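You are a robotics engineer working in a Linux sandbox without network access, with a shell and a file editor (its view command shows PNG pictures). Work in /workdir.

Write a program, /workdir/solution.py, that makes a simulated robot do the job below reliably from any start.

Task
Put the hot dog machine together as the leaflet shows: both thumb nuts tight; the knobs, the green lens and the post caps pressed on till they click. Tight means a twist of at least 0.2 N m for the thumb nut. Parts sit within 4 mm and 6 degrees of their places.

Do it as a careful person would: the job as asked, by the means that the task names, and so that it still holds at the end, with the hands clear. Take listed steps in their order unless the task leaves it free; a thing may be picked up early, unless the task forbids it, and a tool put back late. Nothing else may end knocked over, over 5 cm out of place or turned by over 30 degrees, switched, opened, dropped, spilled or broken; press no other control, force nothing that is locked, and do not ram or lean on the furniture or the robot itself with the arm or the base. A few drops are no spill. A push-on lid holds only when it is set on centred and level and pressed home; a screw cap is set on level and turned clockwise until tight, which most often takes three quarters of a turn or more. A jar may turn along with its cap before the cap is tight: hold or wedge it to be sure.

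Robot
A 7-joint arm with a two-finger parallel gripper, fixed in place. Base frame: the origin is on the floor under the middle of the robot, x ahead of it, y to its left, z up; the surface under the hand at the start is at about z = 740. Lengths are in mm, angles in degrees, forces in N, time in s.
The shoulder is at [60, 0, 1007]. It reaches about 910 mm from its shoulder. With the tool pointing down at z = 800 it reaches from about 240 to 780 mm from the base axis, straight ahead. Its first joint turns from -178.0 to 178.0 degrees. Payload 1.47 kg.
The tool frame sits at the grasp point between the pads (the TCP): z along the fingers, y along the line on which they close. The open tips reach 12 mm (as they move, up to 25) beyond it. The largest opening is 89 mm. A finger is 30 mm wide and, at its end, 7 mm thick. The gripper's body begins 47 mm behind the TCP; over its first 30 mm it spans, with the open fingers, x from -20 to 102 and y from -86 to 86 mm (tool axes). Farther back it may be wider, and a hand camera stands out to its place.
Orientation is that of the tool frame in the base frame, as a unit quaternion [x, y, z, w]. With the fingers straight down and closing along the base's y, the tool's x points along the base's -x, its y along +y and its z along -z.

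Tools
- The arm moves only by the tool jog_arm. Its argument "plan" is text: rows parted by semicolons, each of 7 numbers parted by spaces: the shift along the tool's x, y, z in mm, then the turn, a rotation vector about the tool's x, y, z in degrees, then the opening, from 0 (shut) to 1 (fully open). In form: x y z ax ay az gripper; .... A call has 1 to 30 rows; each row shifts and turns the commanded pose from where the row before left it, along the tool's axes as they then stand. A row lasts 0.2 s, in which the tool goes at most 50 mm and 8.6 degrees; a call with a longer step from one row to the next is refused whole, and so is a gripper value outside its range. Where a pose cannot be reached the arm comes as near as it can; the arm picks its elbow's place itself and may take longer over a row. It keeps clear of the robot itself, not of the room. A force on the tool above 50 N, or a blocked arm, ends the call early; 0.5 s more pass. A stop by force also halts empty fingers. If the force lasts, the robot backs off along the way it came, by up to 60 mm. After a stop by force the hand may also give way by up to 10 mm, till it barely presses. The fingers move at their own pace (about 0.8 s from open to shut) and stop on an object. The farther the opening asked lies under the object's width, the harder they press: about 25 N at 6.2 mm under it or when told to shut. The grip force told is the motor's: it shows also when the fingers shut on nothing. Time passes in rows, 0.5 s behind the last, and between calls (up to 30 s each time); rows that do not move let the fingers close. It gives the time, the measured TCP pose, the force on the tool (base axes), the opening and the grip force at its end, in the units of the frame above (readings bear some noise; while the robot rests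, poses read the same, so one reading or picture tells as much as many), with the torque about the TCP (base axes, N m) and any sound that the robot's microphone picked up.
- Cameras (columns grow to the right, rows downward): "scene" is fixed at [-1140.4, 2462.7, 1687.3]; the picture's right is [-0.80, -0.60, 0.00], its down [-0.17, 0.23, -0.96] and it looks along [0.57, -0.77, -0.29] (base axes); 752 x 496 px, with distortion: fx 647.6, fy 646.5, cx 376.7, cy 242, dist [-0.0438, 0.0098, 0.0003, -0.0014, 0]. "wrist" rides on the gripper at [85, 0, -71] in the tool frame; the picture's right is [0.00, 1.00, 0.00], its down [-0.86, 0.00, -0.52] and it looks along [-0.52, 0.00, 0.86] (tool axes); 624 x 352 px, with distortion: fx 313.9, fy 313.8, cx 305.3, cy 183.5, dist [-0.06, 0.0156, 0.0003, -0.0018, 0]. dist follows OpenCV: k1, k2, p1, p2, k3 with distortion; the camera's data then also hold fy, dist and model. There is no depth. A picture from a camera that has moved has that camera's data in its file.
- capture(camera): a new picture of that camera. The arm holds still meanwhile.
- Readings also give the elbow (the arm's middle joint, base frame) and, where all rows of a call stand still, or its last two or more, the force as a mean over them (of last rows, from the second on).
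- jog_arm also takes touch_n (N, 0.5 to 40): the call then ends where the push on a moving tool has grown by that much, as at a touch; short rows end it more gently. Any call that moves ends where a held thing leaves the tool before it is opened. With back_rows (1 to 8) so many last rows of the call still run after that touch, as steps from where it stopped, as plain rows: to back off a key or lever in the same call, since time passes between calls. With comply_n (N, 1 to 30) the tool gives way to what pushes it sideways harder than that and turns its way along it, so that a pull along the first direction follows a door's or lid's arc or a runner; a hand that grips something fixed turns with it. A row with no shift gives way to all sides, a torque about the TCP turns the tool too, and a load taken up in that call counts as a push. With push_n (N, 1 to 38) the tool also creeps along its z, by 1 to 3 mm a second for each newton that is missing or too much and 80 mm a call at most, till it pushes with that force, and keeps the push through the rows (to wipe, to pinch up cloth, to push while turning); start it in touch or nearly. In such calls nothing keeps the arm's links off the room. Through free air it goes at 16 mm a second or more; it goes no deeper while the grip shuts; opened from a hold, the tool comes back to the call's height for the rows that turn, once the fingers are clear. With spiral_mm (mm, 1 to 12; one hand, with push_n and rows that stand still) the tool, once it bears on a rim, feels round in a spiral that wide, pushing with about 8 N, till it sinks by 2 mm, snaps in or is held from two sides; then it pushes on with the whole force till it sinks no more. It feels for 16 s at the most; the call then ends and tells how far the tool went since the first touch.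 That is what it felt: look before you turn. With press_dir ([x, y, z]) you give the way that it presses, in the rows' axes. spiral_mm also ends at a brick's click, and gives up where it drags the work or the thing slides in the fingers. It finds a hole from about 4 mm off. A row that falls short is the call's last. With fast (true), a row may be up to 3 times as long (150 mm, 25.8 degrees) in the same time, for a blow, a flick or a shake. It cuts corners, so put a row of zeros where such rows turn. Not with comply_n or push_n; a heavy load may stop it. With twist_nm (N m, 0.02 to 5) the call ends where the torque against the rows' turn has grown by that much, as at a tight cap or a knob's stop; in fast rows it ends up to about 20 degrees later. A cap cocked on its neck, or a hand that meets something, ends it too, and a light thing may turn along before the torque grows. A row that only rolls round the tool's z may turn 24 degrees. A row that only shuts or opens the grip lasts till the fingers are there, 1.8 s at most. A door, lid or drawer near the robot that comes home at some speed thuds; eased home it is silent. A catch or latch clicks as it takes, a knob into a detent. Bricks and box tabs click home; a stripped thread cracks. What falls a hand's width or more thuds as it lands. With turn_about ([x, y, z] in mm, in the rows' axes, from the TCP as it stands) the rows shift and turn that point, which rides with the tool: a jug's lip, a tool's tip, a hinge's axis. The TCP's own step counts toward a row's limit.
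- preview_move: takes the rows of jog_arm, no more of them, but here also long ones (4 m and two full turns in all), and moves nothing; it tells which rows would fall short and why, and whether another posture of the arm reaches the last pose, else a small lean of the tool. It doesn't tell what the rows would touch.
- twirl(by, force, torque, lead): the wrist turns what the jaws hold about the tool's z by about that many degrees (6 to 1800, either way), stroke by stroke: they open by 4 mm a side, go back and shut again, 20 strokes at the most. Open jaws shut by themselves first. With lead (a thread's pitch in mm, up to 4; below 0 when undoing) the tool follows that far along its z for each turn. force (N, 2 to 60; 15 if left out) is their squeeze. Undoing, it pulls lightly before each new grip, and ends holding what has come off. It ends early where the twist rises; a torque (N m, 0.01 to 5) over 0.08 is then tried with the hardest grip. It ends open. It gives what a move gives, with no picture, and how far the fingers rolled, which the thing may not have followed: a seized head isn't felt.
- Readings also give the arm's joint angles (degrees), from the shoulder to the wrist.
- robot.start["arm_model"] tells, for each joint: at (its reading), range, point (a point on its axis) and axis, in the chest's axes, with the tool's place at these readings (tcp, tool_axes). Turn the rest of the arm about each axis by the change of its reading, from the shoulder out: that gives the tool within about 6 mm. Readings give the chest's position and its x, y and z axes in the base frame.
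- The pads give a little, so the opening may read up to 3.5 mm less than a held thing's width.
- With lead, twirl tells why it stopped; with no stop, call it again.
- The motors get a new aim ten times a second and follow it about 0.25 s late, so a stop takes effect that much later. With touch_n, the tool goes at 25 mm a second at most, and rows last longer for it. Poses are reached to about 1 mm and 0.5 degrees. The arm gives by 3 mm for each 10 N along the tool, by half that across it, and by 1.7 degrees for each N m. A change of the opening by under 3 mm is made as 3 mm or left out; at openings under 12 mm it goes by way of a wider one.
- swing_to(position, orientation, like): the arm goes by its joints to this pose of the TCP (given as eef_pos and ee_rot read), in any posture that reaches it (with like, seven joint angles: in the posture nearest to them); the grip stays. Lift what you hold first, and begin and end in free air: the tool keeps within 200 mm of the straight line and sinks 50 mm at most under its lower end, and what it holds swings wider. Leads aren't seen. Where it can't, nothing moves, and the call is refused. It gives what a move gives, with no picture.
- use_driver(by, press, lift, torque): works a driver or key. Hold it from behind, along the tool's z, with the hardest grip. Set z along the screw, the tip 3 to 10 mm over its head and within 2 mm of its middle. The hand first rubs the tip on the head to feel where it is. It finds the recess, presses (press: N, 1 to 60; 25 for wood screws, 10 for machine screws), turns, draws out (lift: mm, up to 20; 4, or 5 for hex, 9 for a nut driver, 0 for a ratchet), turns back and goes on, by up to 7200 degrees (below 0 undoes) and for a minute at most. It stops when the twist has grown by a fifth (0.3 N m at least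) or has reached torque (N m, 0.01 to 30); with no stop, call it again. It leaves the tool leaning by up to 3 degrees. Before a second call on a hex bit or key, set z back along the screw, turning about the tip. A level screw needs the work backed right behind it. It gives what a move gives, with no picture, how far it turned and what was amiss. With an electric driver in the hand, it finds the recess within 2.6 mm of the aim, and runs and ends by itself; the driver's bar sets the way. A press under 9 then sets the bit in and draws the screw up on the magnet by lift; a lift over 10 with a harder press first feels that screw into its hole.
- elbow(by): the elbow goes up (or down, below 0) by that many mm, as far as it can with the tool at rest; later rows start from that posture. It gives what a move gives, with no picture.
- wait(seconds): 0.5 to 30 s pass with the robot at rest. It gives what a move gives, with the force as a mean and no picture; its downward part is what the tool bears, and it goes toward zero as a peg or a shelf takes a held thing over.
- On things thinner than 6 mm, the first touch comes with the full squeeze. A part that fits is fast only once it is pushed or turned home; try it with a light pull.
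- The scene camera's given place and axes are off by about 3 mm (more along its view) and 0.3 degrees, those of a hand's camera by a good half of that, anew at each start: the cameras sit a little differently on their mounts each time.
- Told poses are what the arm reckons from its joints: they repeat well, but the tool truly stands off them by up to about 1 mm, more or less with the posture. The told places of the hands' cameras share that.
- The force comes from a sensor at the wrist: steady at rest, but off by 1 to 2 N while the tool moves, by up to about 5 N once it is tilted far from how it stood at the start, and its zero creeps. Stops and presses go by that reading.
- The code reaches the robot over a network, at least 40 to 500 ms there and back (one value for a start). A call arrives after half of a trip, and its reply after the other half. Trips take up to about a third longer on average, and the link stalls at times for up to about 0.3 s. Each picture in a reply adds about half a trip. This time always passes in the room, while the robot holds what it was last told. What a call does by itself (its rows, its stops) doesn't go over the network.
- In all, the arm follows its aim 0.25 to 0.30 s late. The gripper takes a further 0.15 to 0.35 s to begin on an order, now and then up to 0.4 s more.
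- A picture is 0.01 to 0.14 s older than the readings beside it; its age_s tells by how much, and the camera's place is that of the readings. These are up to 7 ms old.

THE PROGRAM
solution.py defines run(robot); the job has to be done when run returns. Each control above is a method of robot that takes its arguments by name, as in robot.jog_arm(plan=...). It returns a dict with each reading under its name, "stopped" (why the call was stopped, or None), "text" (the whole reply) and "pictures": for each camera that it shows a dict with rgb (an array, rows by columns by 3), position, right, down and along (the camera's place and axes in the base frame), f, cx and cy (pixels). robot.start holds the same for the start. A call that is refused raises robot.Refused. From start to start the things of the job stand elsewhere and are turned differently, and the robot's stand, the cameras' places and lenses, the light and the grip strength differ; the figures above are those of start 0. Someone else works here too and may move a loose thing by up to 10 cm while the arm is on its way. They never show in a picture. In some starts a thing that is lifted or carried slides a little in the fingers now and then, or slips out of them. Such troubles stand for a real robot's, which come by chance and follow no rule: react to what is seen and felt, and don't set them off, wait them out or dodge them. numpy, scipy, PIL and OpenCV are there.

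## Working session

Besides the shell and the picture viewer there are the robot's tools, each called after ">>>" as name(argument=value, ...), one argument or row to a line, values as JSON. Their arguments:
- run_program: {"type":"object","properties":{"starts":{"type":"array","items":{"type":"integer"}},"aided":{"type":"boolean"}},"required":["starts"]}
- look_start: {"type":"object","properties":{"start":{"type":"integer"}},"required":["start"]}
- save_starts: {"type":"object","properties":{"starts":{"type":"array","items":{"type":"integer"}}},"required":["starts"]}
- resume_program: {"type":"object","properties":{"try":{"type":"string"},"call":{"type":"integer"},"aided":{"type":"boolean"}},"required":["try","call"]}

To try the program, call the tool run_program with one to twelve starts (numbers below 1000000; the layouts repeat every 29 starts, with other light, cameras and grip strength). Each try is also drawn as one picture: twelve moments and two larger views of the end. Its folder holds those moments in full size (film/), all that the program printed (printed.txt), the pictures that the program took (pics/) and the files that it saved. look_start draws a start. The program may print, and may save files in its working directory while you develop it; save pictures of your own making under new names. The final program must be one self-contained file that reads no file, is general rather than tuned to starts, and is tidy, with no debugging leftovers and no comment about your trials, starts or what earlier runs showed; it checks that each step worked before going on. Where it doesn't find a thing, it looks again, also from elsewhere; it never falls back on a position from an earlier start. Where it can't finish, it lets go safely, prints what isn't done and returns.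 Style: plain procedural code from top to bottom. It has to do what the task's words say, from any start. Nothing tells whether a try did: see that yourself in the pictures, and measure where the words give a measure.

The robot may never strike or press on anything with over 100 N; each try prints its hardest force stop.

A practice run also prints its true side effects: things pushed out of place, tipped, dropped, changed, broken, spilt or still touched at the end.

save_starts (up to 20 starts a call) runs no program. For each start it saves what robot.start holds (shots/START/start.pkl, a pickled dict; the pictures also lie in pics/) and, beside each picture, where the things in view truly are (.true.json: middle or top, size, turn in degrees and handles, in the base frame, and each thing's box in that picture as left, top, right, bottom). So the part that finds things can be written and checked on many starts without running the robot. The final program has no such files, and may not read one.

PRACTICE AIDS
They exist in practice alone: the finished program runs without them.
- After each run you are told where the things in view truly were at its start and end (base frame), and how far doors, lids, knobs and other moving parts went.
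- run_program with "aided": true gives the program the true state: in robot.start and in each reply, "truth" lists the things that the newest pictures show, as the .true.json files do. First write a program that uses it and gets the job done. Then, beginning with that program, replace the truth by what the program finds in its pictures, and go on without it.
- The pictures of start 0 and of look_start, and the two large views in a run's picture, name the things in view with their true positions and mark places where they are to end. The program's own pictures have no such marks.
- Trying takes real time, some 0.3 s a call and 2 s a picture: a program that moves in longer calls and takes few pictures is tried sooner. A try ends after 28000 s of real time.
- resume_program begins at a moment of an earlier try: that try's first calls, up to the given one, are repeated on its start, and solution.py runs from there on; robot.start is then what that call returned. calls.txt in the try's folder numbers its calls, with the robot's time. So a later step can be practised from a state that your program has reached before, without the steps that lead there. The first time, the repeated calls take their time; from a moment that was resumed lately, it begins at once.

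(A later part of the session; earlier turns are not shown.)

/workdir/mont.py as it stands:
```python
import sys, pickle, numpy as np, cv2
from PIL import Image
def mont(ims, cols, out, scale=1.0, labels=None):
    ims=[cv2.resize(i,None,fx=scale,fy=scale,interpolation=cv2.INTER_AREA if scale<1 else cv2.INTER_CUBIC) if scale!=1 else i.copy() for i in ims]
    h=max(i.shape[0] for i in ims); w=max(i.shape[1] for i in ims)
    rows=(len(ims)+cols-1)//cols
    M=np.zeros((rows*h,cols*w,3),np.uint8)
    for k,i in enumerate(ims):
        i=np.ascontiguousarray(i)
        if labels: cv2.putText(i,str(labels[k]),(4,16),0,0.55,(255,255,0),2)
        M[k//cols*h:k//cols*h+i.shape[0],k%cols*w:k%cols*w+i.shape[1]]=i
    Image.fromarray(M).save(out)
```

View /workdir/tmp/scenes.png

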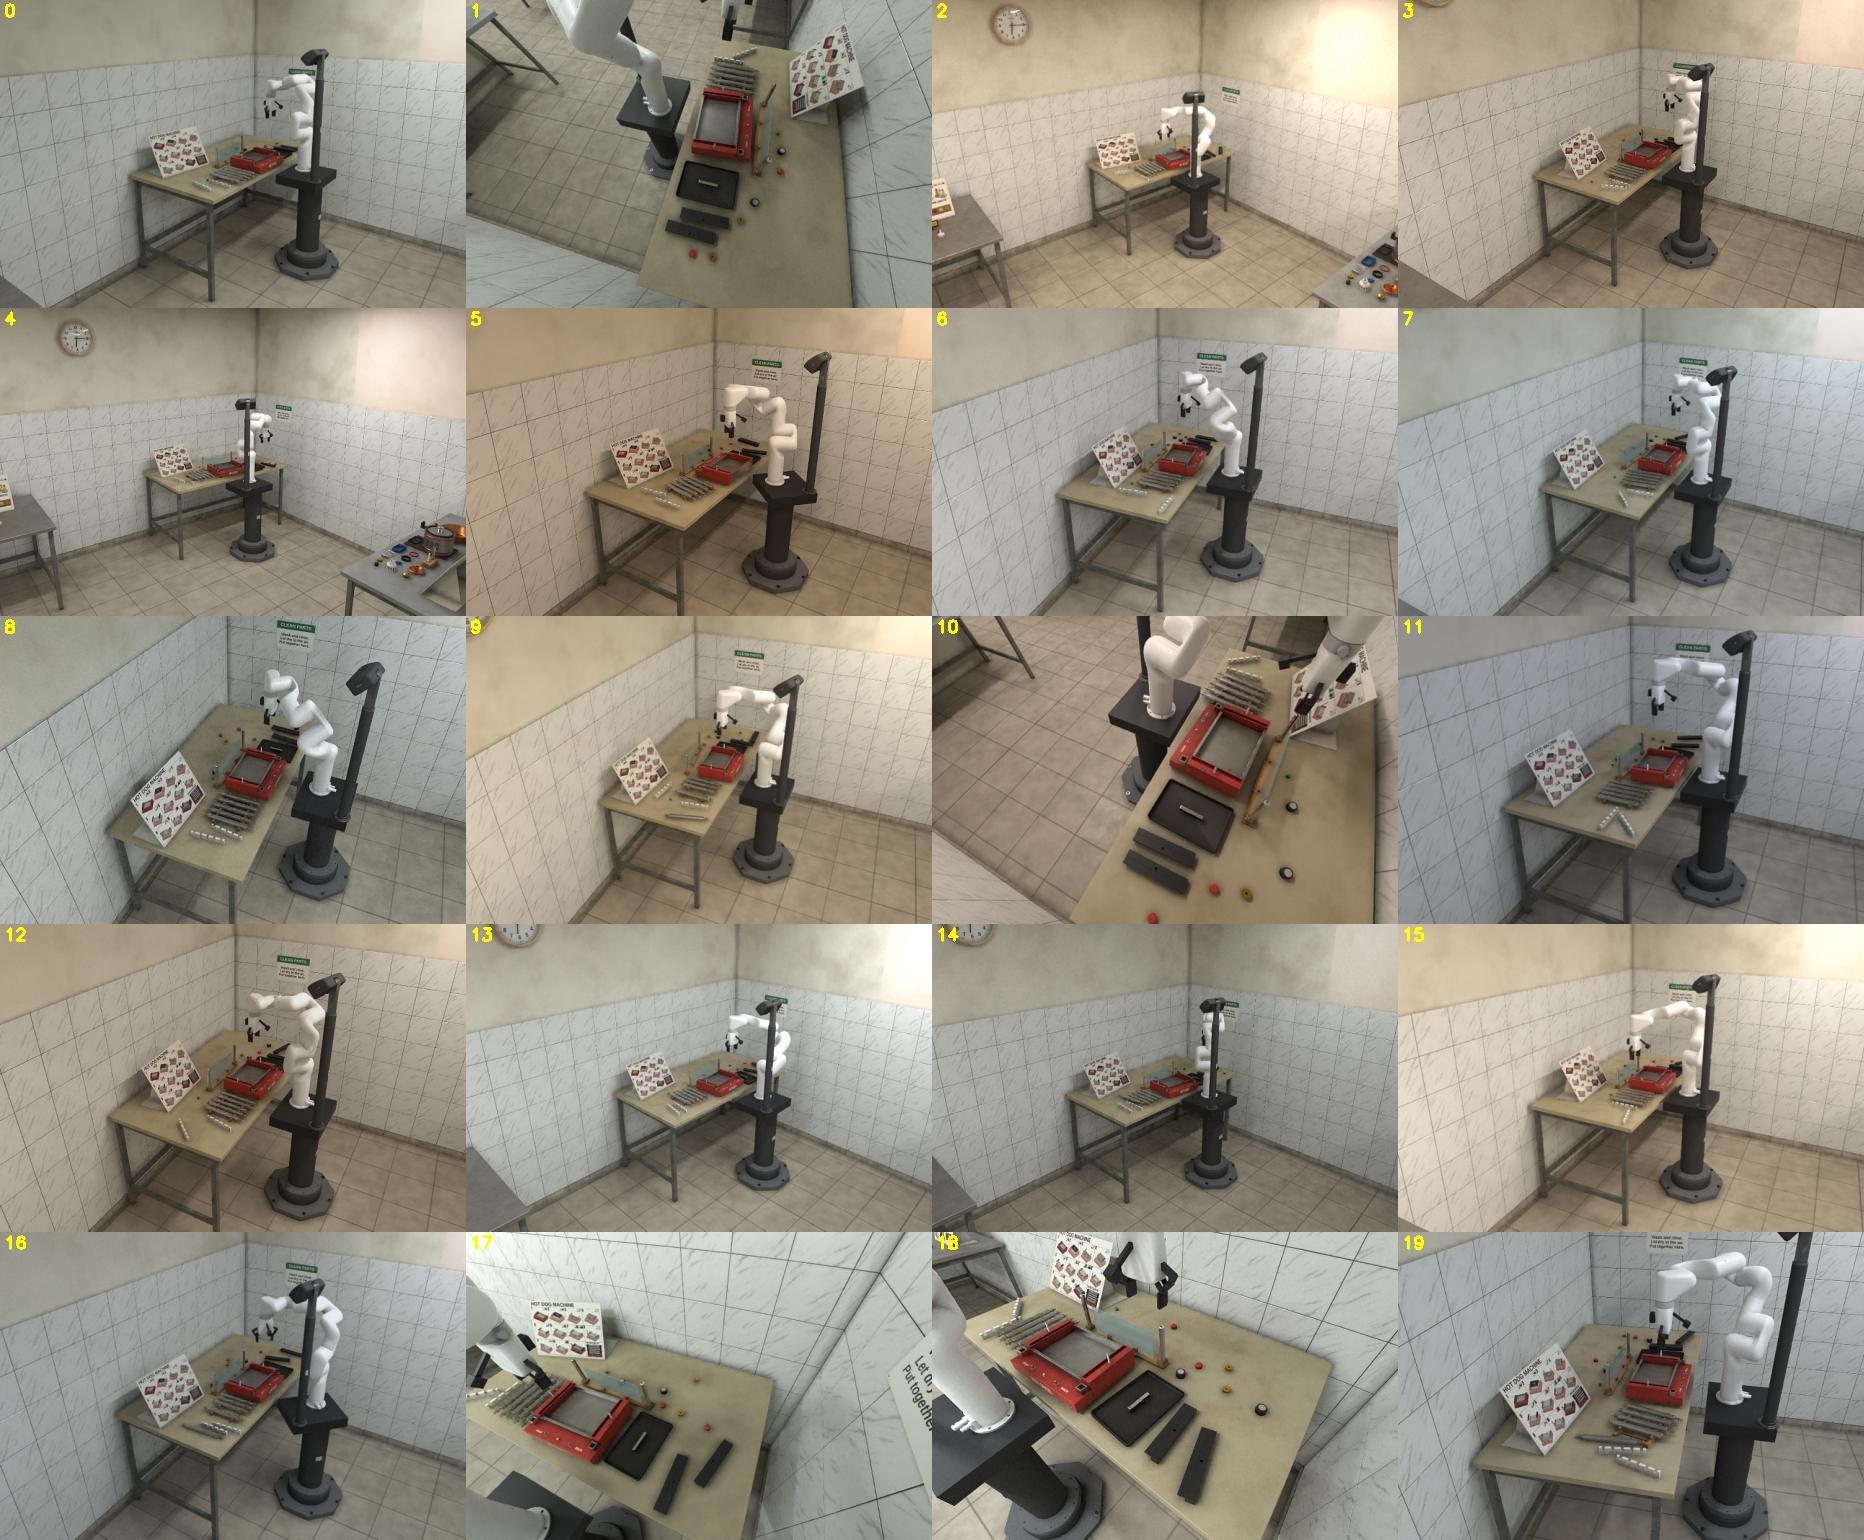

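View /workdir/tmp/wrists.png

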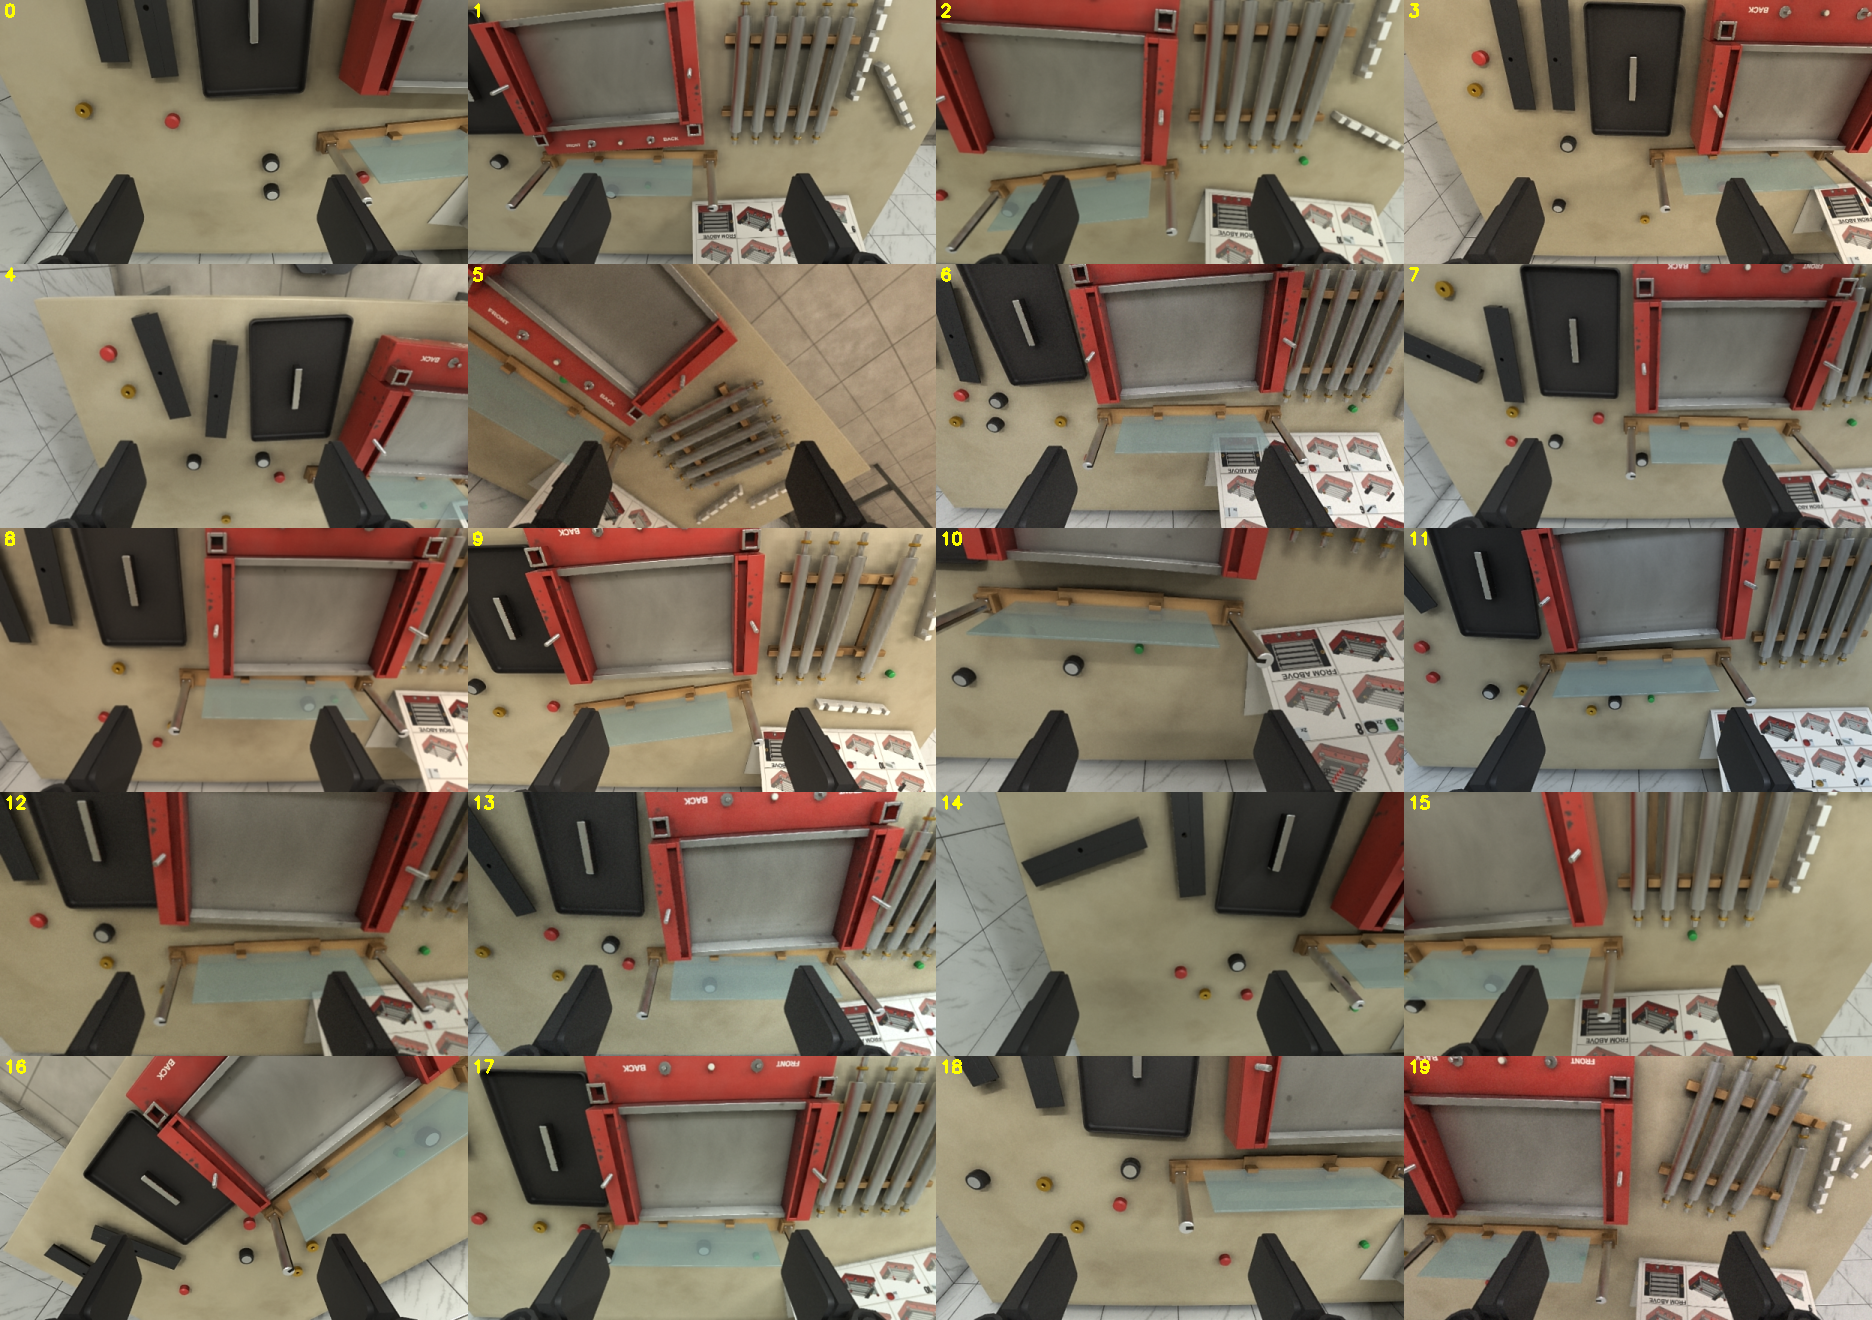

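```bash
cd /workdir; python3 -c "
import json
for s in range(29):
    T=json.load(open(f'shots/{s}/pics/000_scene.true.json'))['things']
    m=[t for t in T if t['name']=='hot dog machine'][0]
    print(s,'M',m['centre'][:2],m['yaw'],m['foot_top_z'],m['size'],len(T), sorted(set(t['name'] for t in T)-{'hot dog machine','grease tray','steel roller','bearing strip','bearing cover','guard post','guard pane','thumb nut','heat knob'}))
    print('   ',' '.join(f\"{t['name'].split()[-1][:4]}({t['centre'][0]:.0f},{t['centre'][1]:.0f},{t['yaw']:.0f})\" for t in sorted(T,key=lambda t:(t['name'],t['centre'][1])) if t is not m))
"
```

```text
0 M [375.0, 118.0] -90.0 [740.0, 861.0] [330.0, 255.0, 121.0] 16 []
    cove(380,-388,-90) cove(404,-323,-86) stri(349,600,88) stri(413,700,80) tray(410,-187,-177) pane(606,148,-84) post(624,-38,-84) post(583,334,96) knob(671,-139,147) roll(363,335,-1) roll(364,379,-1) roll(365,425,-1) roll(367,469,-1) roll(368,511,-1) nut(558,-469,118)
1 M [408.0, -46.0] 94.0 [740.0, 861.0] [330.0, 255.0, 121.0] 16 []
    cove(376,-535,-90) cove(416,-474,-88) stri(350,424,-89) stri(434,519,132) tray(399,-339,1) pane(595,-45,-89) post(595,-232,-89) post(591,142,91) knob(695,-106,62) roll(399,192,1) roll(398,236,1) roll(398,282,1) roll(397,326,1) roll(397,368,1) nut(556,-447,153)
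2 M [400.0, -52.0] -94.0 [740.0, 861.0] [330.0, 255.0, 121.0] 16 ['post cap']
    cove(345,-631,44) cove(361,-482,-105) stri(325,419,-86) stri(520,489,157) tray(388,-334,177) pane(639,-73,-82) post(664,-259,-82) post(609,111,98) knob(590,-395,20) cap(689,-415,-14) roll(416,173,0) roll(416,217,0) roll(416,263,0) roll(416,307,0) roll(416,349,0)
3 M [399.0, 1.0] -89.0 [740.0, 861.0] [330.0, 255.0, 121.0] 16 []
    cove(373,-486,-92) cove(374,-408,-93) stri(354,496,88) stri(353,568,113) tray(408,-282,-1) pane(584,-39,-87) post(591,-226,-87) post(572,148,93) knob(555,-420,-3) roll(404,240,1) roll(404,284,1) roll(403,330,1) roll(403,374,1) roll(403,416,1) nut(796,-248,29)
4 M [424.0, 8.0] -94.0 [740.0, 861.0] [330.0, 255.0, 121.0] 16 []
    cove(350,-502,-79) cove(397,-408,-96) stri(398,484,-97) stri(475,558,99) tray(381,-274,4) pane(621,-8,-92) post(612,-194,-92) post(626,179,88) knob(572,-469,162) roll(470,234,-1) roll(470,278,-1) roll(471,324,-1) roll(472,368,-1) roll(472,410,-1) nut(394,-577,-49)
5 M [345.0, -201.0] 44.0 [740.0, 861.0] [330.0, 255.0, 121.0] 16 ['lamp lens']
    cove(3,-692,35) cove(33,-483,-122) stri(849,6,-129) stri(785,159,-138) tray(157,-400,-46) pane(500,-359,-135) post(366,-489,-135) post(631,-225,45) knob(351,-607,9) lens(472,-306,-164) roll(545,-51,-58) roll(582,-28,-58) roll(621,-3,-58) roll(659,20,-58) roll(694,42,-58)
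6 M [404.0, 11.0] -86.0 [740.0, 861.0] [330.0, 255.0, 121.0] 16 []
    cove(395,-496,-94) cove(434,-411,-97) stri(541,518,98) stri(294,573,0) tray(413,-272,5) pane(624,30,-89) post(624,-157,-89) post(619,217,91) knob(580,-390,-160) roll(435,231,0) roll(435,275,0) roll(435,321,0) roll(435,365,0) roll(435,407,0) nut(637,-516,53)
7 M [394.0, -113.0] -89.0 [740.0, 861.0] [330.0, 255.0, 121.0] 16 []
    cove(430,-670,-29) cove(444,-523,-95) stri(340,372,-83) stri(400,490,-134) tray(410,-387,-3) pane(615,-98,-91) post(608,-284,-91) post(617,89,89) knob(657,-466,45) roll(419,114,11) roll(411,157,11) roll(402,202,11) roll(394,246,11) roll(386,287,11) nut(572,-549,-103)
8 M [422.0, 62.0] -90.0 [740.0, 861.0] [330.0, 255.0, 121.0] 16 []
    cove(415,-466,-93) cove(381,-365,-97) stri(413,522,-97) stri(486,589,-86) tray(401,-230,0) pane(607,31,-91) post(600,-156,-91) post(609,218,89) knob(670,110,168) roll(435,281,0) roll(435,325,0) roll(435,371,0) roll(435,415,0) roll(435,457,0) nut(739,-205,33)
9 M [395.0, -57.0] -86.0 [740.0, 861.0] [330.0, 255.0, 121.0] 16 []
    cove(314,-598,-176) cove(380,-463,-90) stri(649,374,173) stri(386,444,-80) tray(432,-336,0) pane(634,-69,-80) post(664,-253,-80) post(600,115,100) knob(593,-486,52) roll(435,181,0) roll(435,225,0) roll(435,271,0) roll(435,357,0) roll(387,565,-164) nut(669,-463,-16)
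10 M [360.0, -98.0] -95.0 [740.0, 861.0] [330.0, 255.0, 121.0] 16 []
    cove(339,-591,90) cove(332,-519,-88) stri(322,383,-90) stri(290,502,-51) tray(363,-385,-3) pane(557,-134,-94) post(543,-320,-94) post(566,53,86) knob(661,-213,-170) roll(321,135,-7) roll(327,179,-7) roll(333,224,-7) roll(338,268,-7) roll(343,309,-7) nut(594,-530,151)
11 M [343.0, 49.0] -85.0 [740.0, 861.0] [330.0, 255.0, 121.0] 16 []
    cove(346,-553,-61) cove(334,-392,-68) stri(378,631,-179) stri(279,646,-134) tray(364,-228,-3) pane(545,36,-88) post(550,-150,-88) post(535,223,92) knob(658,-11,-149) roll(414,301,3) roll(412,345,3) roll(409,391,3) roll(407,435,3) roll(405,477,3) nut(684,-70,77)
12 M [399.0, -63.0] -93.0 [740.0, 861.0] [330.0, 255.0, 121.0] 16 []
    cove(416,-611,-16) cove(379,-457,-89) stri(379,421,77) stri(518,562,-130) tray(405,-330,0) pane(626,-47,-87) post(633,-233,-87) post(615,140,93) knob(538,-622,19) roll(395,160,-3) roll(397,204,-3) roll(400,250,-3) roll(402,294,-3) roll(405,336,-3) nut(648,-378,-66)
13 M [419.0, 102.0] -86.0 [740.0, 861.0] [330.0, 255.0, 121.0] 16 []
    cove(450,-467,-108) cove(410,-339,-76) stri(386,603,-99) stri(389,669,77) tray(387,-176,-2) pane(609,99,-90) post(608,-88,-90) post(605,286,90) knob(578,-177,171) roll(463,343,-1) roll(464,387,-1) roll(465,433,-1) roll(465,477,-1) roll(466,519,-1) nut(662,-311,169)
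14 M [345.0, 104.0] -95.0 [740.0, 861.0] [330.0, 255.0, 121.0] 16 []
    cove(365,-482,-162) cove(337,-326,-84) stri(335,575,-90) stri(359,652,84) tray(349,-189,-3) pane(539,99,-90) post(537,-88,-90) post(536,286,90) knob(579,-217,44) roll(381,345,0) roll(381,389,0) roll(380,435,0) roll(380,479,0) roll(445,521,-177) nut(666,-273,120)
15 M [347.0, -45.0] -86.0 [740.0, 861.0] [330.0, 255.0, 121.0] 16 []
    cove(294,-612,-31) cove(284,-465,81) stri(350,413,-91) stri(270,544,16) tray(351,-328,-1) pane(559,-54,-88) post(561,-241,-88) post(551,133,92) knob(707,-311,7) roll(356,176,0) roll(356,220,0) roll(356,266,0) roll(356,310,0) roll(356,352,0) nut(620,-280,-14)
16 M [330.0, 314.0] -46.0 [740.0, 861.0] [330.0, 255.0, 121.0] 16 []
    cove(744,-92,-48) cove(667,47,-29) stri(-74,604,140) stri(-60,675,-45) tray(520,124,45) pane(450,469,-46) post(580,334,-46) post(318,601,134) knob(425,588,63) roll(182,472,46) roll(150,503,46) roll(117,534,46) roll(55,594,46) roll(-66,740,48) nut(672,430,28)
17 M [416.0, 114.0] -88.0 [740.0, 861.0] [330.0, 255.0, 121.0] 16 []
    cove(468,-454,75) cove(353,-341,-87) stri(393,584,-91) stri(335,703,-139) tray(434,-159,-3) pane(606,91,-90) post(602,-96,-90) post(605,278,90) knob(701,-115,38) roll(435,334,1) roll(434,378,1) roll(434,424,1) roll(433,468,1) roll(432,510,1) nut(616,-247,-81)
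18 M [336.0, -35.0] -87.0 [740.0, 861.0] [330.0, 255.0, 121.0] 16 []
    cove(304,-558,-75) cove(336,-455,-87) stri(302,420,88) stri(426,528,145) tray(353,-320,-4) pane(538,-73,-88) post(540,-260,-88) post(530,114,92) knob(555,-618,-151) roll(385,181,0) roll(385,225,0) roll(385,271,0) roll(385,315,0) roll(385,357,0) nut(564,-499,-108)
19 M [387.0, -37.0] -92.0 [740.0, 861.0] [330.0, 255.0, 121.0] 16 []
    cove(326,-619,-19) cove(422,-462,96) stri(452,485,-82) stri(378,555,-108) tray(432,-321,1) pane(614,-108,-92) post(606,-294,-92) post(618,79,88) knob(683,-126,143) roll(389,221,-14) roll(399,264,-14) roll(410,309,-14) roll(421,352,-14) roll(516,423,-178) nut(679,-413,50)
20 M [343.0, -37.0] -89.0 [740.0, 861.0] [330.0, 255.0, 121.0] 16 []
    cove(345,-619,-10) cove(330,-463,-90) stri(362,435,86) stri(335,470,-90) tray(357,-333,-175) pane(579,-79,-91) post(572,-266,-91) post(581,108,89) knob(756,-424,42) roll(385,181,0) roll(385,225,0) roll(385,271,0) roll(385,357,0) roll(364,535,-171) nut(515,-523,-168)
21 M [410.0, -47.0] -92.0 [740.0, 861.0] [330.0, 255.0, 121.0] 16 []
    cove(407,-655,76) cove(362,-467,89) stri(396,423,-89) stri(422,545,-86) tray(405,-330,0) pane(606,-27,-91) post(600,-214,-91) post(606,160,89) knob(616,-489,13) roll(410,175,5) roll(406,219,5) roll(402,265,5) roll(399,309,5) roll(395,351,5) nut(527,-503,5)
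22 M [339.0, 44.0] -92.0 [740.0, 861.0] [330.0, 255.0, 121.0] 16 ['post cap']
    cove(576,-514,95) cove(321,-362,-91) stri(330,558,-77) stri(344,651,92) tray(411,-229,2) pane(548,126,-90) post(546,-61,-90) post(544,313,90) cap(432,-446,-140) roll(324,290,2) roll(323,334,2) roll(321,380,2) roll(320,424,2) roll(319,466,2) nut(265,-530,139)
23 M [375.0, 194.0] -92.0 [740.0, 861.0] [330.0, 255.0, 121.0] 16 []
    cove(341,-353,64) cove(706,-224,-121) stri(383,693,-92) stri(310,766,117) tray(355,-80,0) pane(572,144,-95) post(554,-43,-95) post(585,330,85) knob(679,5,-68) roll(382,436,-1) roll(383,480,-1) roll(465,524,-2) roll(385,570,-1) roll(386,612,-1) nut(551,-214,-68)
24 M [368.0, 196.0] -95.0 [740.0, 861.0] [330.0, 255.0, 121.0] 16 []
    cove(271,-380,-23) cove(330,-213,-90) stri(461,696,-72) stri(395,765,-94) tray(340,-87,-4) pane(580,221,-94) post(564,35,-94) post(592,407,86) knob(399,-407,11) roll(353,428,3) roll(350,472,3) roll(348,518,3) roll(346,562,3) roll(344,604,3) nut(510,-127,-156)
25 M [410.0, 44.0] -88.0 [740.0, 861.0] [330.0, 255.0, 121.0] 16 ['lamp lens', 'post cap']
    cove(453,-374,-83) stri(464,527,-89) stri(391,645,-51) tray(444,-229,-1) pane(625,61,-89) post(626,-126,-89) post(619,248,91) knob(751,-110,146) lens(617,458,-176) cap(620,-201,2) roll(413,271,-7) roll(419,314,-7) roll(425,360,-7) roll(431,404,-7) roll(436,445,-7)
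26 M [390.0, -8.0] -93.0 [740.0, 861.0] [330.0, 255.0, 121.0] 16 ['post cap']
    cove(525,-563,-82) stri(342,545,93) stri(371,602,95) tray(442,-280,0) pane(607,0,-90) post(605,-187,-90) post(605,187,90) knob(710,-232,-148) cap(738,-119,-38) roll(399,229,-14) roll(410,271,-14) roll(422,316,-14) roll(432,359,-14) roll(443,399,-14) nut(627,-240,-61)
27 M [393.0, 108.0] -86.0 [740.0, 861.0] [330.0, 255.0, 121.0] 16 []
    cove(418,-460,76) cove(445,-303,-90) stri(398,627,-84) stri(377,681,-84) tray(418,-181,1) pane(592,127,-94) post(574,-59,-94) post(604,314,86) knob(671,8,-27) roll(351,358,-1) roll(352,402,-1) roll(353,448,-1) roll(354,492,-1) roll(440,584,-178) nut(609,-238,31)
28 M [346.0, 114.0] -90.0 [740.0, 861.0] [330.0, 255.0, 121.0] 16 ['post cap']
    cove(290,-461,43) cove(379,-316,-82) stri(585,558,14) stri(373,592,104) tray(337,-160,2) pane(572,114,-86) post(583,-73,-86) post(556,300,94) knob(612,-239,122) cap(675,-132,-136) roll(369,328,2) roll(368,372,2) roll(366,418,2) roll(365,462,2) roll(364,503,2)
```

```bash
cd /workdir; cat > base.py <<'E'
import numpy as np, cv2, pickle, time
from scipy.spatial.transform import Rotation as Rot

S = {}

def pose(r=None):
    r = r or S['last']
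    return np.array(r['eef_pos'], float), Rot.from_quat(r['ee_rot']).as_matrix()

def down(yaw, lean=0.0):
    """tool x points to base -x for yaw 0"""
    R = Rot.from_euler('z', yaw, degrees=True).as_matrix() @ np.diag([-1., 1., -1.])
    return R @ Rot.from_euler('y', lean, degrees=True).as_matrix()

def rows_to(p0, R0, p1, R1, grip, step=45., turn=8.):
    rv = Rot.from_matrix(R0.T @ R1).as_rotvec(degrees=True)
    n = int(max(1, np.ceil(np.linalg.norm(p1 - p0) / step), np.ceil(np.linalg.norm(rv) / turn)))
    rows = []
    R = R0
    for i in range(n):
        d = R.T @ (p1 - p0) / n
        rows.append(list(d) + list(rv / n) + [grip])
        R = R @ Rot.from_rotvec(rv / n, degrees=True).as_matrix()
    return rows

def jog(rows, **kw):
    for i in range(0, len(rows), 30):
        plan = '; '.join(' '.join('%.3f' % v for v in r) for r in rows[i:i + 30])
        S['last'] = S['robot'].jog_arm(plan=plan, **kw)
        if S['last']['stopped']:
            break
    return S['last']

def goto(p, R, grip=None, step=45., **kw):
    if grip is not None:
        S['grip'] = grip
    p0, R0 = pose()
    return jog(rows_to(p0, R0, np.array(p, float), R, S['grip'], step), **kw)

CAM = np.array([85., 0, -71.])
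def look_from(campos, R):
    return goto(np.array(campos) - R @ CAM, R)

def snap(name):
    r = S['robot'].capture(camera='wrist')
    pickle.dump(r, open(name + '.pkl', 'wb'))
    return r
E
cat > body.py <<'E'

def run(robot):
    S['robot'] = robot; S['last'] = robot.start; S['grip'] = 1.0
    print(robot.start.get('truth'))
    print([m for m in dir(robot) if not m.startswith('_')])
    r = goto([450, 100, 1100], down(0))
    print(r['text']); print(r.keys(), r.get('pictures', {}).keys())
    r = snap('a'); print(r['text']); print(r.keys())
    r = goto([450, 450, 1100], down(0)); print(r['text'])
    snap('b')
    r = goto([520, 450, 1000], down(0, -20)); print(r['text'])
    snap('c')
    r = goto([520, 450, 1000], down(30, -20)); print(r['text'])
    snap('d')
E
cat base.py body.py > solution.py
```

```text
(no output)
```

>>> run_program(
  starts=[0],
  aided=true,
)

```text
start 0: the program ran to its end; ended at 10 s after 8 calls; force stops 0; side effects: none; picture: runs/004_start0/film.png
truly, at the start (base frame, mm): hot dog machine middle [375.0, 118.0, 800.0], turned -90.0 degrees; grease tray middle [410.0, -187.0, 753.0], turned -177.0 degrees; steel roller middle [368.0, 511.0, 764.0], turned -1.0 degrees; steel roller middle [367.0, 469.0, 764.0], turned -1.0 degrees; steel roller middle [365.0, 425.0, 764.0], turned -1.0 degrees; steel roller middle [364.0, 379.0, 764.0], turned -1.0 degrees; steel roller middle [363.0, 335.0, 764.0], turned -1.0 degrees; bearing strip middle [413.0, 700.0, 754.0], turned 80.0 degrees; bearing cover middle [404.0, -323.0, 751.0], turned -86.0 degrees; guard post middle [583.0, 334.0, 823.0], turned 96.0 degrees; bearing strip middle [349.0, 600.0, 754.0], turned 88.0 degrees; bearing cover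 middle [380.0, -388.0, 751.0], turned -90.0 degrees; guard post middle [624.0, -38.0, 823.0], turned -84.0 degrees; guard pane middle [606.0, 148.0, 804.0], turned -84.0 degrees; thumb nut middle [558.0, -469.0, 747.0], turned 118.0 degrees; heat knob middle [671.0, -139.0, 750.0], turned 147.0 degrees
truly, at the end (base frame, mm): hot dog machine middle [375.0, 118.0, 800.0], turned -90.0 degrees; grease tray middle [410.0, -187.0, 753.0], turned -177.0 degrees; steel roller middle [368.0, 511.0, 764.0], turned -1.0 degrees; steel roller middle [367.0, 469.0, 764.0], turned -1.0 degrees; steel roller middle [365.0, 425.0, 764.0], turned -1.0 degrees; steel roller middle [364.0, 379.0, 764.0], turned -1.0 degrees; steel roller middle [363.0, 335.0, 764.0], turned -1.0 degrees; bearing strip middle [413.0, 700.0, 754.0], turned 80.0 degrees; bearing cover middle [404.0, -323.0, 751.0], turned -86.0 degrees; guard post middle [583.0, 334.0, 823.0], turned 96.0 degrees; bearing strip middle [349.0, 600.0, 754.0], turned 88.0 degrees; bearing cover middle [380.0, -388.0, 751.0], turned -90.0 degrees; guard post middle [624.0, -38.0, 823.0], turned -84.0 degrees; guard pane middle [606.0, 148.0, 804.0], turned -84.0 degrees; heat knob middle [671.0, -139.0, 750.0], turned 147.0 degrees; lamp lens middle [467.0, 575.0, 747.0], turned -85.0 degrees
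': 118.0, 'tilt': 0, 'foot_top_z': [740.0, 754.0]}, {'name': 'heat knob', 'centre': [671.0, -139.0, 750.0], 'size': [34.0, 34.0, 20.0], 'yaw': 147.0, 'tilt': 0, 'foot_top_z': [740.0, 760.0]}]
['Refused', 'start']
time_s: 2.3
eef_pos: [449.7, 100.7, 1099.6]
ee_rot: [0.001, 1.0, -0.001, -0.001]
contact_force: [-0.1, -0.6, -0.2]
moment: [0.08, -0.02, 0.0]
opening: 88.8
grasp_force: 0.0
joint angles: [-52.5, -27.1, 51.7, 109.2, 20.9, 88.6, 175.4]
elbow: [29.0, 108.0, 1283.0]
joints allow a turn about the tool's z of: [40.0, -360.0]
chest position: [0.1, -0.1, 1007.0]
chest axes: [[1.0, 0.0, 0.0], [0.0, 1.0, 0.0001], [0.0, -0.0001, 1.0]]
dict_keys(['stopped', 'text', 'time_s', 'eef_pos', 'ee_rot', 'contact_force', 'moment', 'opening', 'grasp_force', 'joint angles', 'elbow', "joints allow a turn about the tool's z of", 'chest position', 'chest axes', 'truth', 'pictures']) dict_keys([])
taken
dict_keys(['stopped', 'text', 'taken', 'truth', 'pictures'])
time_s: 5.2
eef_pos: [449.5, 328.8, 1099.8]
ee_rot: [-0.004, 1.0, 0.0, -0.001]
contact_force: [-0.3, -0.1, 0.0]
moment: [0.01, -0.05, 0.01]
opening: 88.8
grasp_force: 0.1
joint angles: [-99.5, -81.1, 42.7, 79.9, 87.9, 138.0, 175.3]
elbow: [142.0, 274.0, 1090.9]
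out of reach, approached as far as the arm can: row 6 (row 6: joint 7 at its end (1 is at the shoulder); short by 34.0 mm and 0.0 degrees)
joints allow a turn about the tool's z of: [0.0, -350.0]
chest position: [0.1, -0.1, 1007.0]
chest axes: [[1.0, 0.0, 0.0], [0.0, 1.0, 0.0], [0.0, 0.0, 1.0]]
time_s: 6.7
eef_pos: [449.4, 330.3, 1097.6]
ee_rot: [-0.003, 1.0, -0.003, 0.002]
contact_force: [-0.1, 0.0, 0.0]
moment: [0.0, -0.02, 0.0]
opening: 88.8
grasp_force: 0.0
joint angles: [-99.1, -81.6, 42.6, 80.2, 87.8, 137.7, 175.4]
elbow: [139.8, 275.0, 1088.0]
out of reach, approached as far as the arm can: row 1 (row 1: joint 7 at its end (1 is at the shoulder); short by 40.0 mm and 5.0 degrees)
joints allow a turn about the tool's z of: [0.0, -350.0]
chest position: [0.1, -0.1, 1007.0]
chest axes: [[1.0, 0.0, 0.0], [0.0, 1.0, 0.0], [0.0, 0.0, 1.0]]
time_s: 9.1
eef_pos: [520.0, 450.8, 1000.1]
ee_rot: [-0.256, 0.951, 0.046, 0.167]
contact_force: [-0.5, 0.3, -0.3]
moment: [-0.03, -0.1, -0.04]
opening: 88.8
grasp_force: 0.1
joint angles: [-92.4, -97.9, 49.5, 88.7, 110.1, 111.2, 160.3]
elbow: [112.1, 293.0, 1000.0]
joints allow a turn about the tool's z of: [10.0, -350.0]
chest position: [0.1, -0.1, 1007.0]
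chest axes: [[1.0, 0.0, 0.0], [0.0, 1.0, 0.0], [0.0, 0.0, 1.0]]
```

```bash
cd /workdir; ls -R runs/004_start0 | head -60; cat runs/004_start0/calls.txt; head -c 1500 runs/004_start0/printed.txt
```

```text
runs/004_start0:
a.pkl
b.pkl
c.pkl
calls.txt
d.pkl
film
film.png
pics
printed.txt
solution.py

runs/004_start0/film:
00_0s.png
01_0s.png
02_0s.png
03_5s.png
04_5s.png
05_5s.png
06_5s.png
07_5s.png
08_5s.png
09_10s.png
10_10s.png
11_10s.png

runs/004_start0/pics:
000_scene.json
000_scene.png
000_wrist.json
000_wrist.png
002_wrist.json
002_wrist.png
005_wrist.json
005_wrist.png
007_wrist.json
007_wrist.png
009_wrist.json
009_wrist.png
1 2.3 s jog_arm
2 2.6 s capture
3 5.2 s jog_arm
4 5.5 s capture
5 6.7 s jog_arm
6 7.1 s capture
7 9.1 s jog_arm
8 9.5 s capture
[{'name': 'hot dog machine', 'centre': [375.0, 118.0, 800.0], 'size': [330.0, 255.0, 121.0], 'yaw': -90.0, 'tilt': 0, 'foot_top_z': [740.0, 861.0]}, {'name': 'grease tray', 'centre': [410.0, -187.0, 753.0], 'size': [242.0, 162.0, 26.0], 'yaw': -177.0, 'tilt': 0, 'foot_top_z': [740.0, 766.0]}, {'name': 'steel roller', 'centre': [368.0, 511.0, 764.0], 'size': [282.0, 24.0, 24.0], 'yaw': -1.0, 'tilt': 5, 'foot_top_z': [751.0, 777.0]}, {'name': 'steel roller', 'centre': [367.0, 469.0, 764.0], 'size': [282.0, 24.0, 24.0], 'yaw': -1.0, 'tilt': 5, 'foot_top_z': [751.0, 777.0]}, {'name': 'steel roller', 'centre': [365.0, 425.0, 764.0], 'size': [282.0, 24.0, 24.0], 'yaw': -1.0, 'tilt': 5, 'foot_top_z': [751.0, 777.0]}, {'name': 'steel roller', 'centre': [364.0, 379.0, 764.0], 'size': [282.0, 24.0, 24.0], 'yaw': -1.0, 'tilt': 5, 'foot_top_z': [751.0, 777.0]}, {'name': 'steel roller', 'centre': [363.0, 335.0, 764.0], 'size': [282.0, 24.0, 24.0], 'yaw': -1.0, 'tilt': 5, 'foot_top_z': [751.0, 777.0]}, {'name': 'bearing strip',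 'centre': [413.0, 700.0, 754.0], 'size': [12.0, 176.0, 28.0], 'yaw': 80.0, 'tilt': 0, 'foot_top_z': [740.0, 768.0]}, {'name': 'bearing cover', 'centre': [404.0, -323.0, 751.0], 'size': [42.0, 190.0, 23.0], 'yaw': -86.0, 'tilt': 0, 'foot_top_z': [740.0, 763.0]}, {'name': 'guard post', 'centre': [583.0, 334.0, 823.0], 'size': [18.0, 18.0, 150.0], 'yaw': 96.0, 'tilt': 0, 'foot_top_z': [748.0, 898.0]}, {'name': 'bearing strip', 'centre': [349.0, 600.0, 754.0], 'size': [
```

View /workdir/runs/004_start0/film.png

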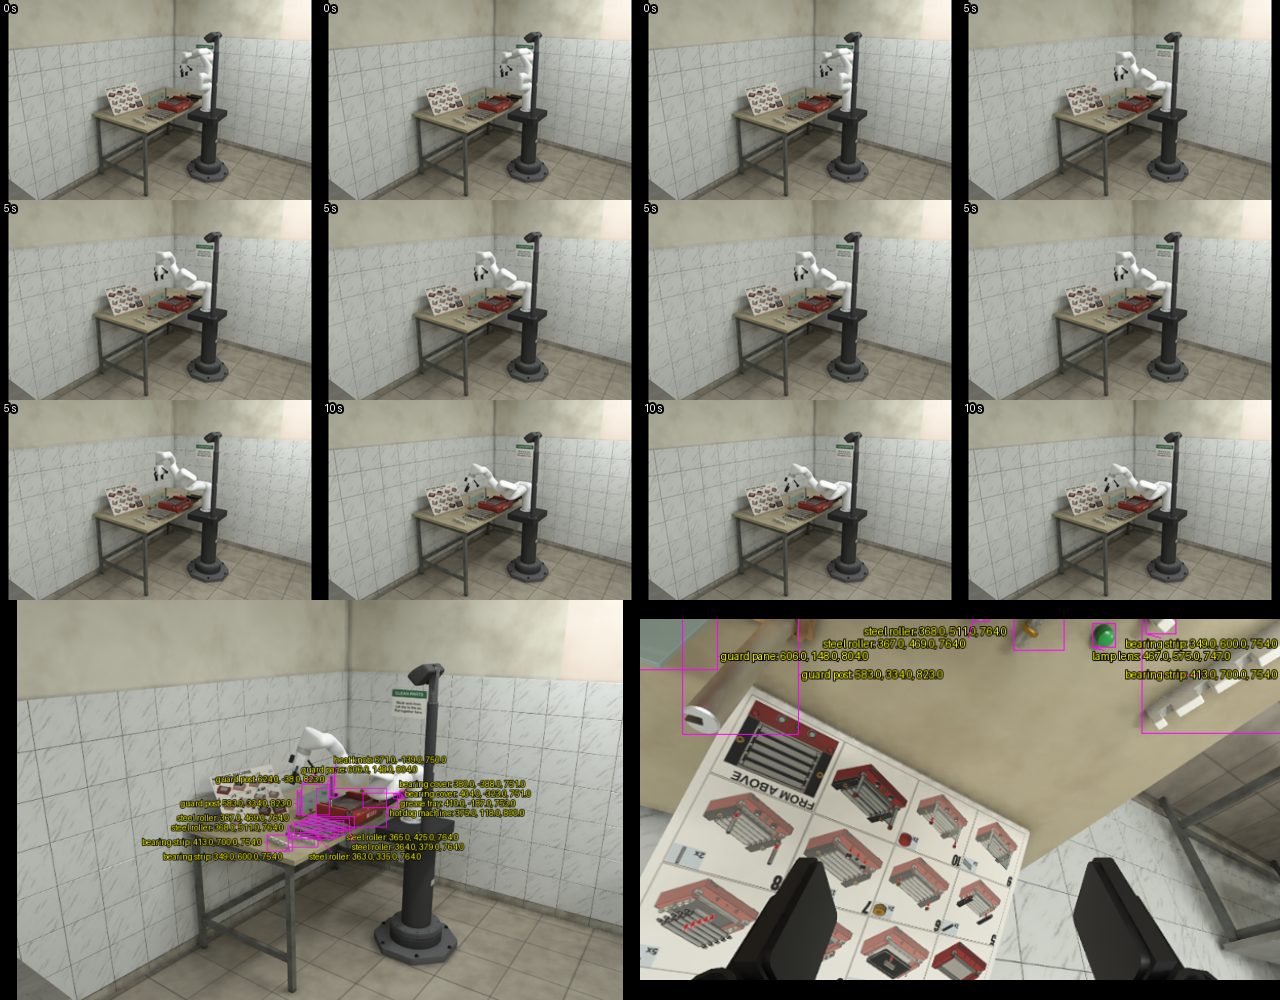

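```bash
cd /workdir; cat > base.py <<'E'
import numpy as np, cv2, pickle, time
from scipy.spatial.transform import Rotation as Rot

S = {}

def pose(r=None):
    r = r or S['last']
    return np.array(r['eef_pos'], float), Rot.from_quat(r['ee_rot']).as_matrix()

def down(phi, lean=0.0):
    """tool x (camera side) points along phi; lean>0 swings the fingers toward the camera side"""
    R = Rot.from_euler('z', phi, degrees=True).as_matrix() @ np.diag([1., -1., -1.])
    return R @ Rot.from_euler('y', lean, degrees=True).as_matrix()

def fk(q, model=None):
    m = model or S['model']
    R = np.eye(3); t = np.array([0., 0., 1007.]); axes = []; pts = []
    for i in range(7):
        a = np.array(m['axis'][i]); a = a / np.linalg.norm(a); c = np.array(m['point'][i])
        axes.append(R @ a); pts.append(R @ c + t)
        Ri = Rot.from_rotvec(a * np.radians(q[i] - m['at'][i])).as_matrix()
        t = t + R @ (c - Ri @ c); R = R @ Ri
    return R @ np.array(m['tcp']) + t, R @ np.array(m['tool_axes']).T, np.array(axes), np.array(pts)

def ik(p, R, j7=None):
    p = np.array(p, float)
    w = p - R[:, 2] * 200
    j1 = np.degrees(np.arctan2(w[1], w[0] - 60))
    phi = np.degrees(np.arctan2(R[1, 0], R[0, 0]))
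    q = np.array([j1, 0, 0, 90, 0, 90, (j1 - phi + 180) % 360 - 180 if j7 is None else j7], float)
    for it in range(60):
        pp, RR, A, P = fk(q)
        e = np.r_[p - pp, 300 * Rot.from_matrix(R @ RR.T).as_rotvec()]
        J = np.vstack([np.cross(A, pp - P).T, 300 * A.T])
        J[:, 2] = 0
        dq = np.degrees(np.linalg.solve(J.T @ J + 100 * np.eye(7), J.T @ e))
        q += dq * min(1, 20 / max(np.abs(dq).max(), 1e-9))
        if np.abs(dq).max() < 0.01: break
    return q, np.linalg.norm(e)

def swing(p, R):
    q, e = ik(p, R)
    S['last'] = S['robot'].swing_to(position=[float(v) for v in p], orientation=[float(v) for v in Rot.from_matrix(R).as_quat()], like=[float(v) for v in q])
    print('swing', np.round(q), round(e, 1), S['last']['joint angles'], S['last']['stopped'])
    return S['last']

def rows_to(p0, R0, p1, R1, grip, step=45., turn=8.):
    rv = Rot.from_matrix(R0.T @ R1).as_rotvec(degrees=True)
    n = int(max(1, np.ceil(np.linalg.norm(p1 - p0) / step), np.ceil(np.linalg.norm(rv) / turn)))
    rows = []
    R = R0
    for i in range(n):
        d = R.T @ (p1 - p0) / n
        rows.append(list(d) + list(rv / n) + [grip])
        R = R @ Rot.from_rotvec(rv / n, degrees=True).as_matrix()
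    return rows

def jog(rows, **kw):
    for i in range(0, len(rows), 30):
        plan = '; '.join(' '.join('%.3f' % v for v in r) for r in rows[i:i + 30])
        S['last'] = S['robot'].jog_arm(plan=plan, **kw)
        if S['last']['stopped']:
            break
    return S['last']

def goto(p, R, grip=None, step=45., **kw):
    if grip is not None:
        S['grip'] = grip
    p0, R0 = pose()
    r = jog(rows_to(p0, R0, np.array(p, float), R, S['grip'], step), **kw)
    p1, R1 = pose()
    print('goto', np.round(p1 - p, 1), np.round(Rot.from_matrix(R1 @ R.T).as_rotvec(degrees=True), 2), r['joint angles'], r['stopped'], r['contact_force'])
    return r

CAM = np.array([85., 0, -71.])
CAMDIR = np.array([-0.5168, 0, 0.8561])
def look_at(pt, R, dist):
    return goto(np.array(pt) - R @ (CAM + CAMDIR * dist), R)

def snap(name):
    r = S['robot'].capture(camera='wrist')
    r = dict(r); r['state'] = {k: v for k, v in S['last'].items() if k != 'pictures'}
    pickle.dump(r, open(name + '.pkl', 'wb'))
    return r

def begin(robot):
    S['robot'] = robot; S['last'] = robot.start; S['grip'] = 1.0
    S['model'] = robot.start.get('arm_model') or pickle.load(open('/workdir/shots/0/start.pkl', 'rb'))['arm_model']
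E
cat > geo.py <<'E'
import numpy as np, cv2, pickle
def camof(pic):
    Rc=np.array([pic['right'],pic['down'],pic['along']],float)
    K=np.array([[pic['f'],0,pic['cx']],[0,pic['fy'],pic['cy']],[0,0,1]])
    return np.array(pic['position'],float),Rc,K,np.array(pic['dist'],float)
def proj(pic,P):
    c,Rc,K,d=camof(pic); P=np.asarray(P,float)
    X=(P-c)@Rc.T; x=X[...,0]/X[...,2]; y=X[...,1]/X[...,2]; r2=x*x+y*y
    k=1+d[0]*r2+d[1]*r2*r2
    xd=x*k+2*d[2]*x*y+d[3]*(r2+2*x*x); yd=y*k+d[2]*(r2+2*y*y)+2*d[3]*x*y
    return np.stack([K[0,0]*xd+K[0,2],K[1,1]*yd+K[1,2]],-1)
def ray(pic,uv):
    c,Rc,K,d=camof(pic)
    n=cv2.undistortPoints(np.array(uv,float).reshape(-1,1,2),K,d).reshape(-1,2)
    v=np.c_[n,np.ones(len(n))]@Rc
    return c,v/np.linalg.norm(v,axis=1,keepdims=True)
def onz(pic,uv,z):
    c,v=ray(pic,uv); return c+v*((z-c[2])/v[:,2])[:,None]
def tri(obs):
    A=np.zeros((3,3));b=np.zeros(3)
    for pic,uv in obs:
        c,v=ray(pic,[uv]);M=np.eye(3)-np.outer(v[0],v[0]);A+=M;b+=M@c
    return np.linalg.solve(A,b)
def load(f,cam='wrist'): return pickle.load(open(f,'rb'))['pictures'][cam]
E
python3 -c "
from geo import *
from mont import *
a=[load(f'runs/004_start0/{n}.pkl') for n in 'abd']
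mont([p['rgb'] for p in a]+[load('shots/0/start.pkl','scene')['rgb'][150:350,200:512].repeat(2,0).repeat(2,1)],2,'tmp/a.png')
"
```

```text
(no output)
```

View /workdir/tmp/a.png

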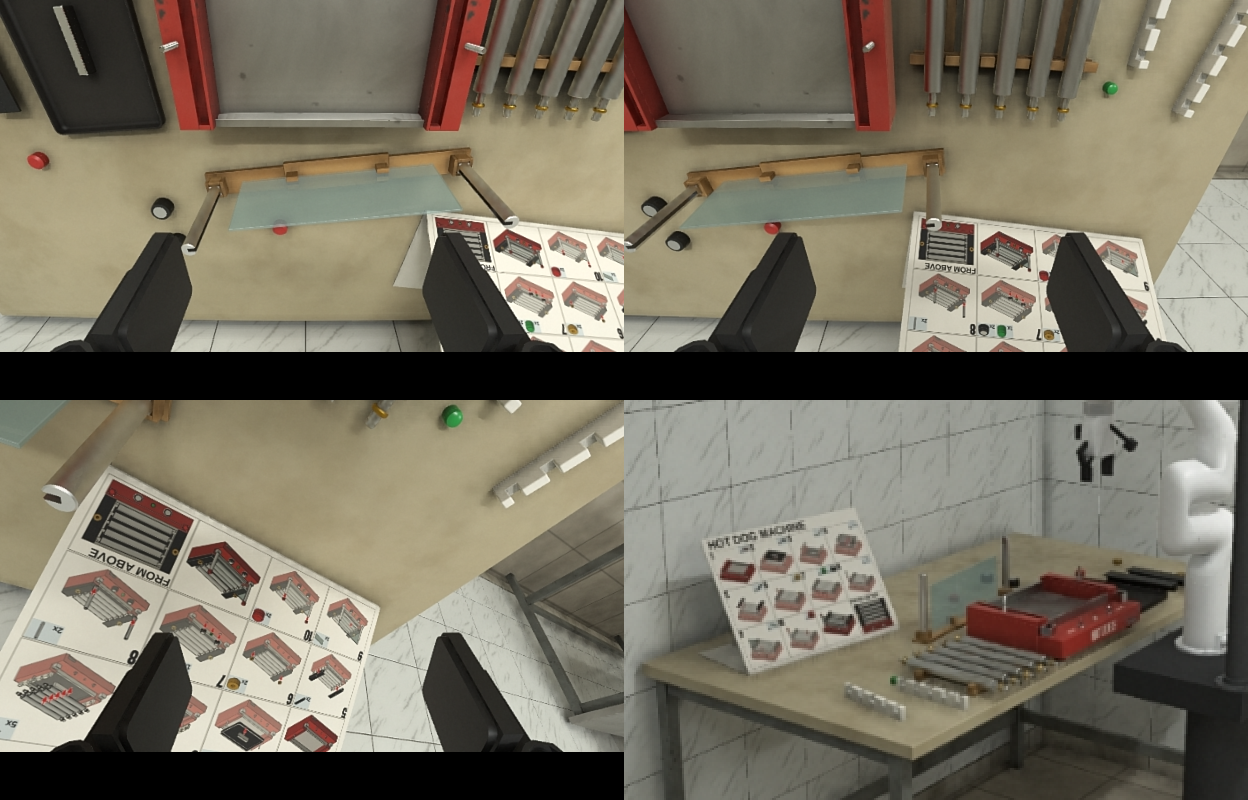

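```bash
cd /workdir; python3 -c "
from geo import *
a,b,d=[load(f'runs/004_start0/{n}.pkl') for n in 'abd']; s=load('shots/0/start.pkl','scene')
BR=tri([(a,(428,212)),(b,(289,212)),(d,(110,66))]); BL=tri([(b,(517,238)),(d,(380,208))])
print(BR,BL)
u=(BL-BR);u[2]=0;u/=np.linalg.norm(u)
for uv,B in (((315.5,204.5),BR),((238.5,219.5),BL)):
    c,v=ray(s,[uv]); t=((B-c)@u)/(v[0]@u); print(c+t*v[0])
"
```

```text
[677.71439469 306.95494064 745.73124564] [728.77812069 711.55457758 753.61795133]
[820.72479671 288.90587851 999.87302191]
[ 895.47199506  690.51647089 1000.85866516]
```

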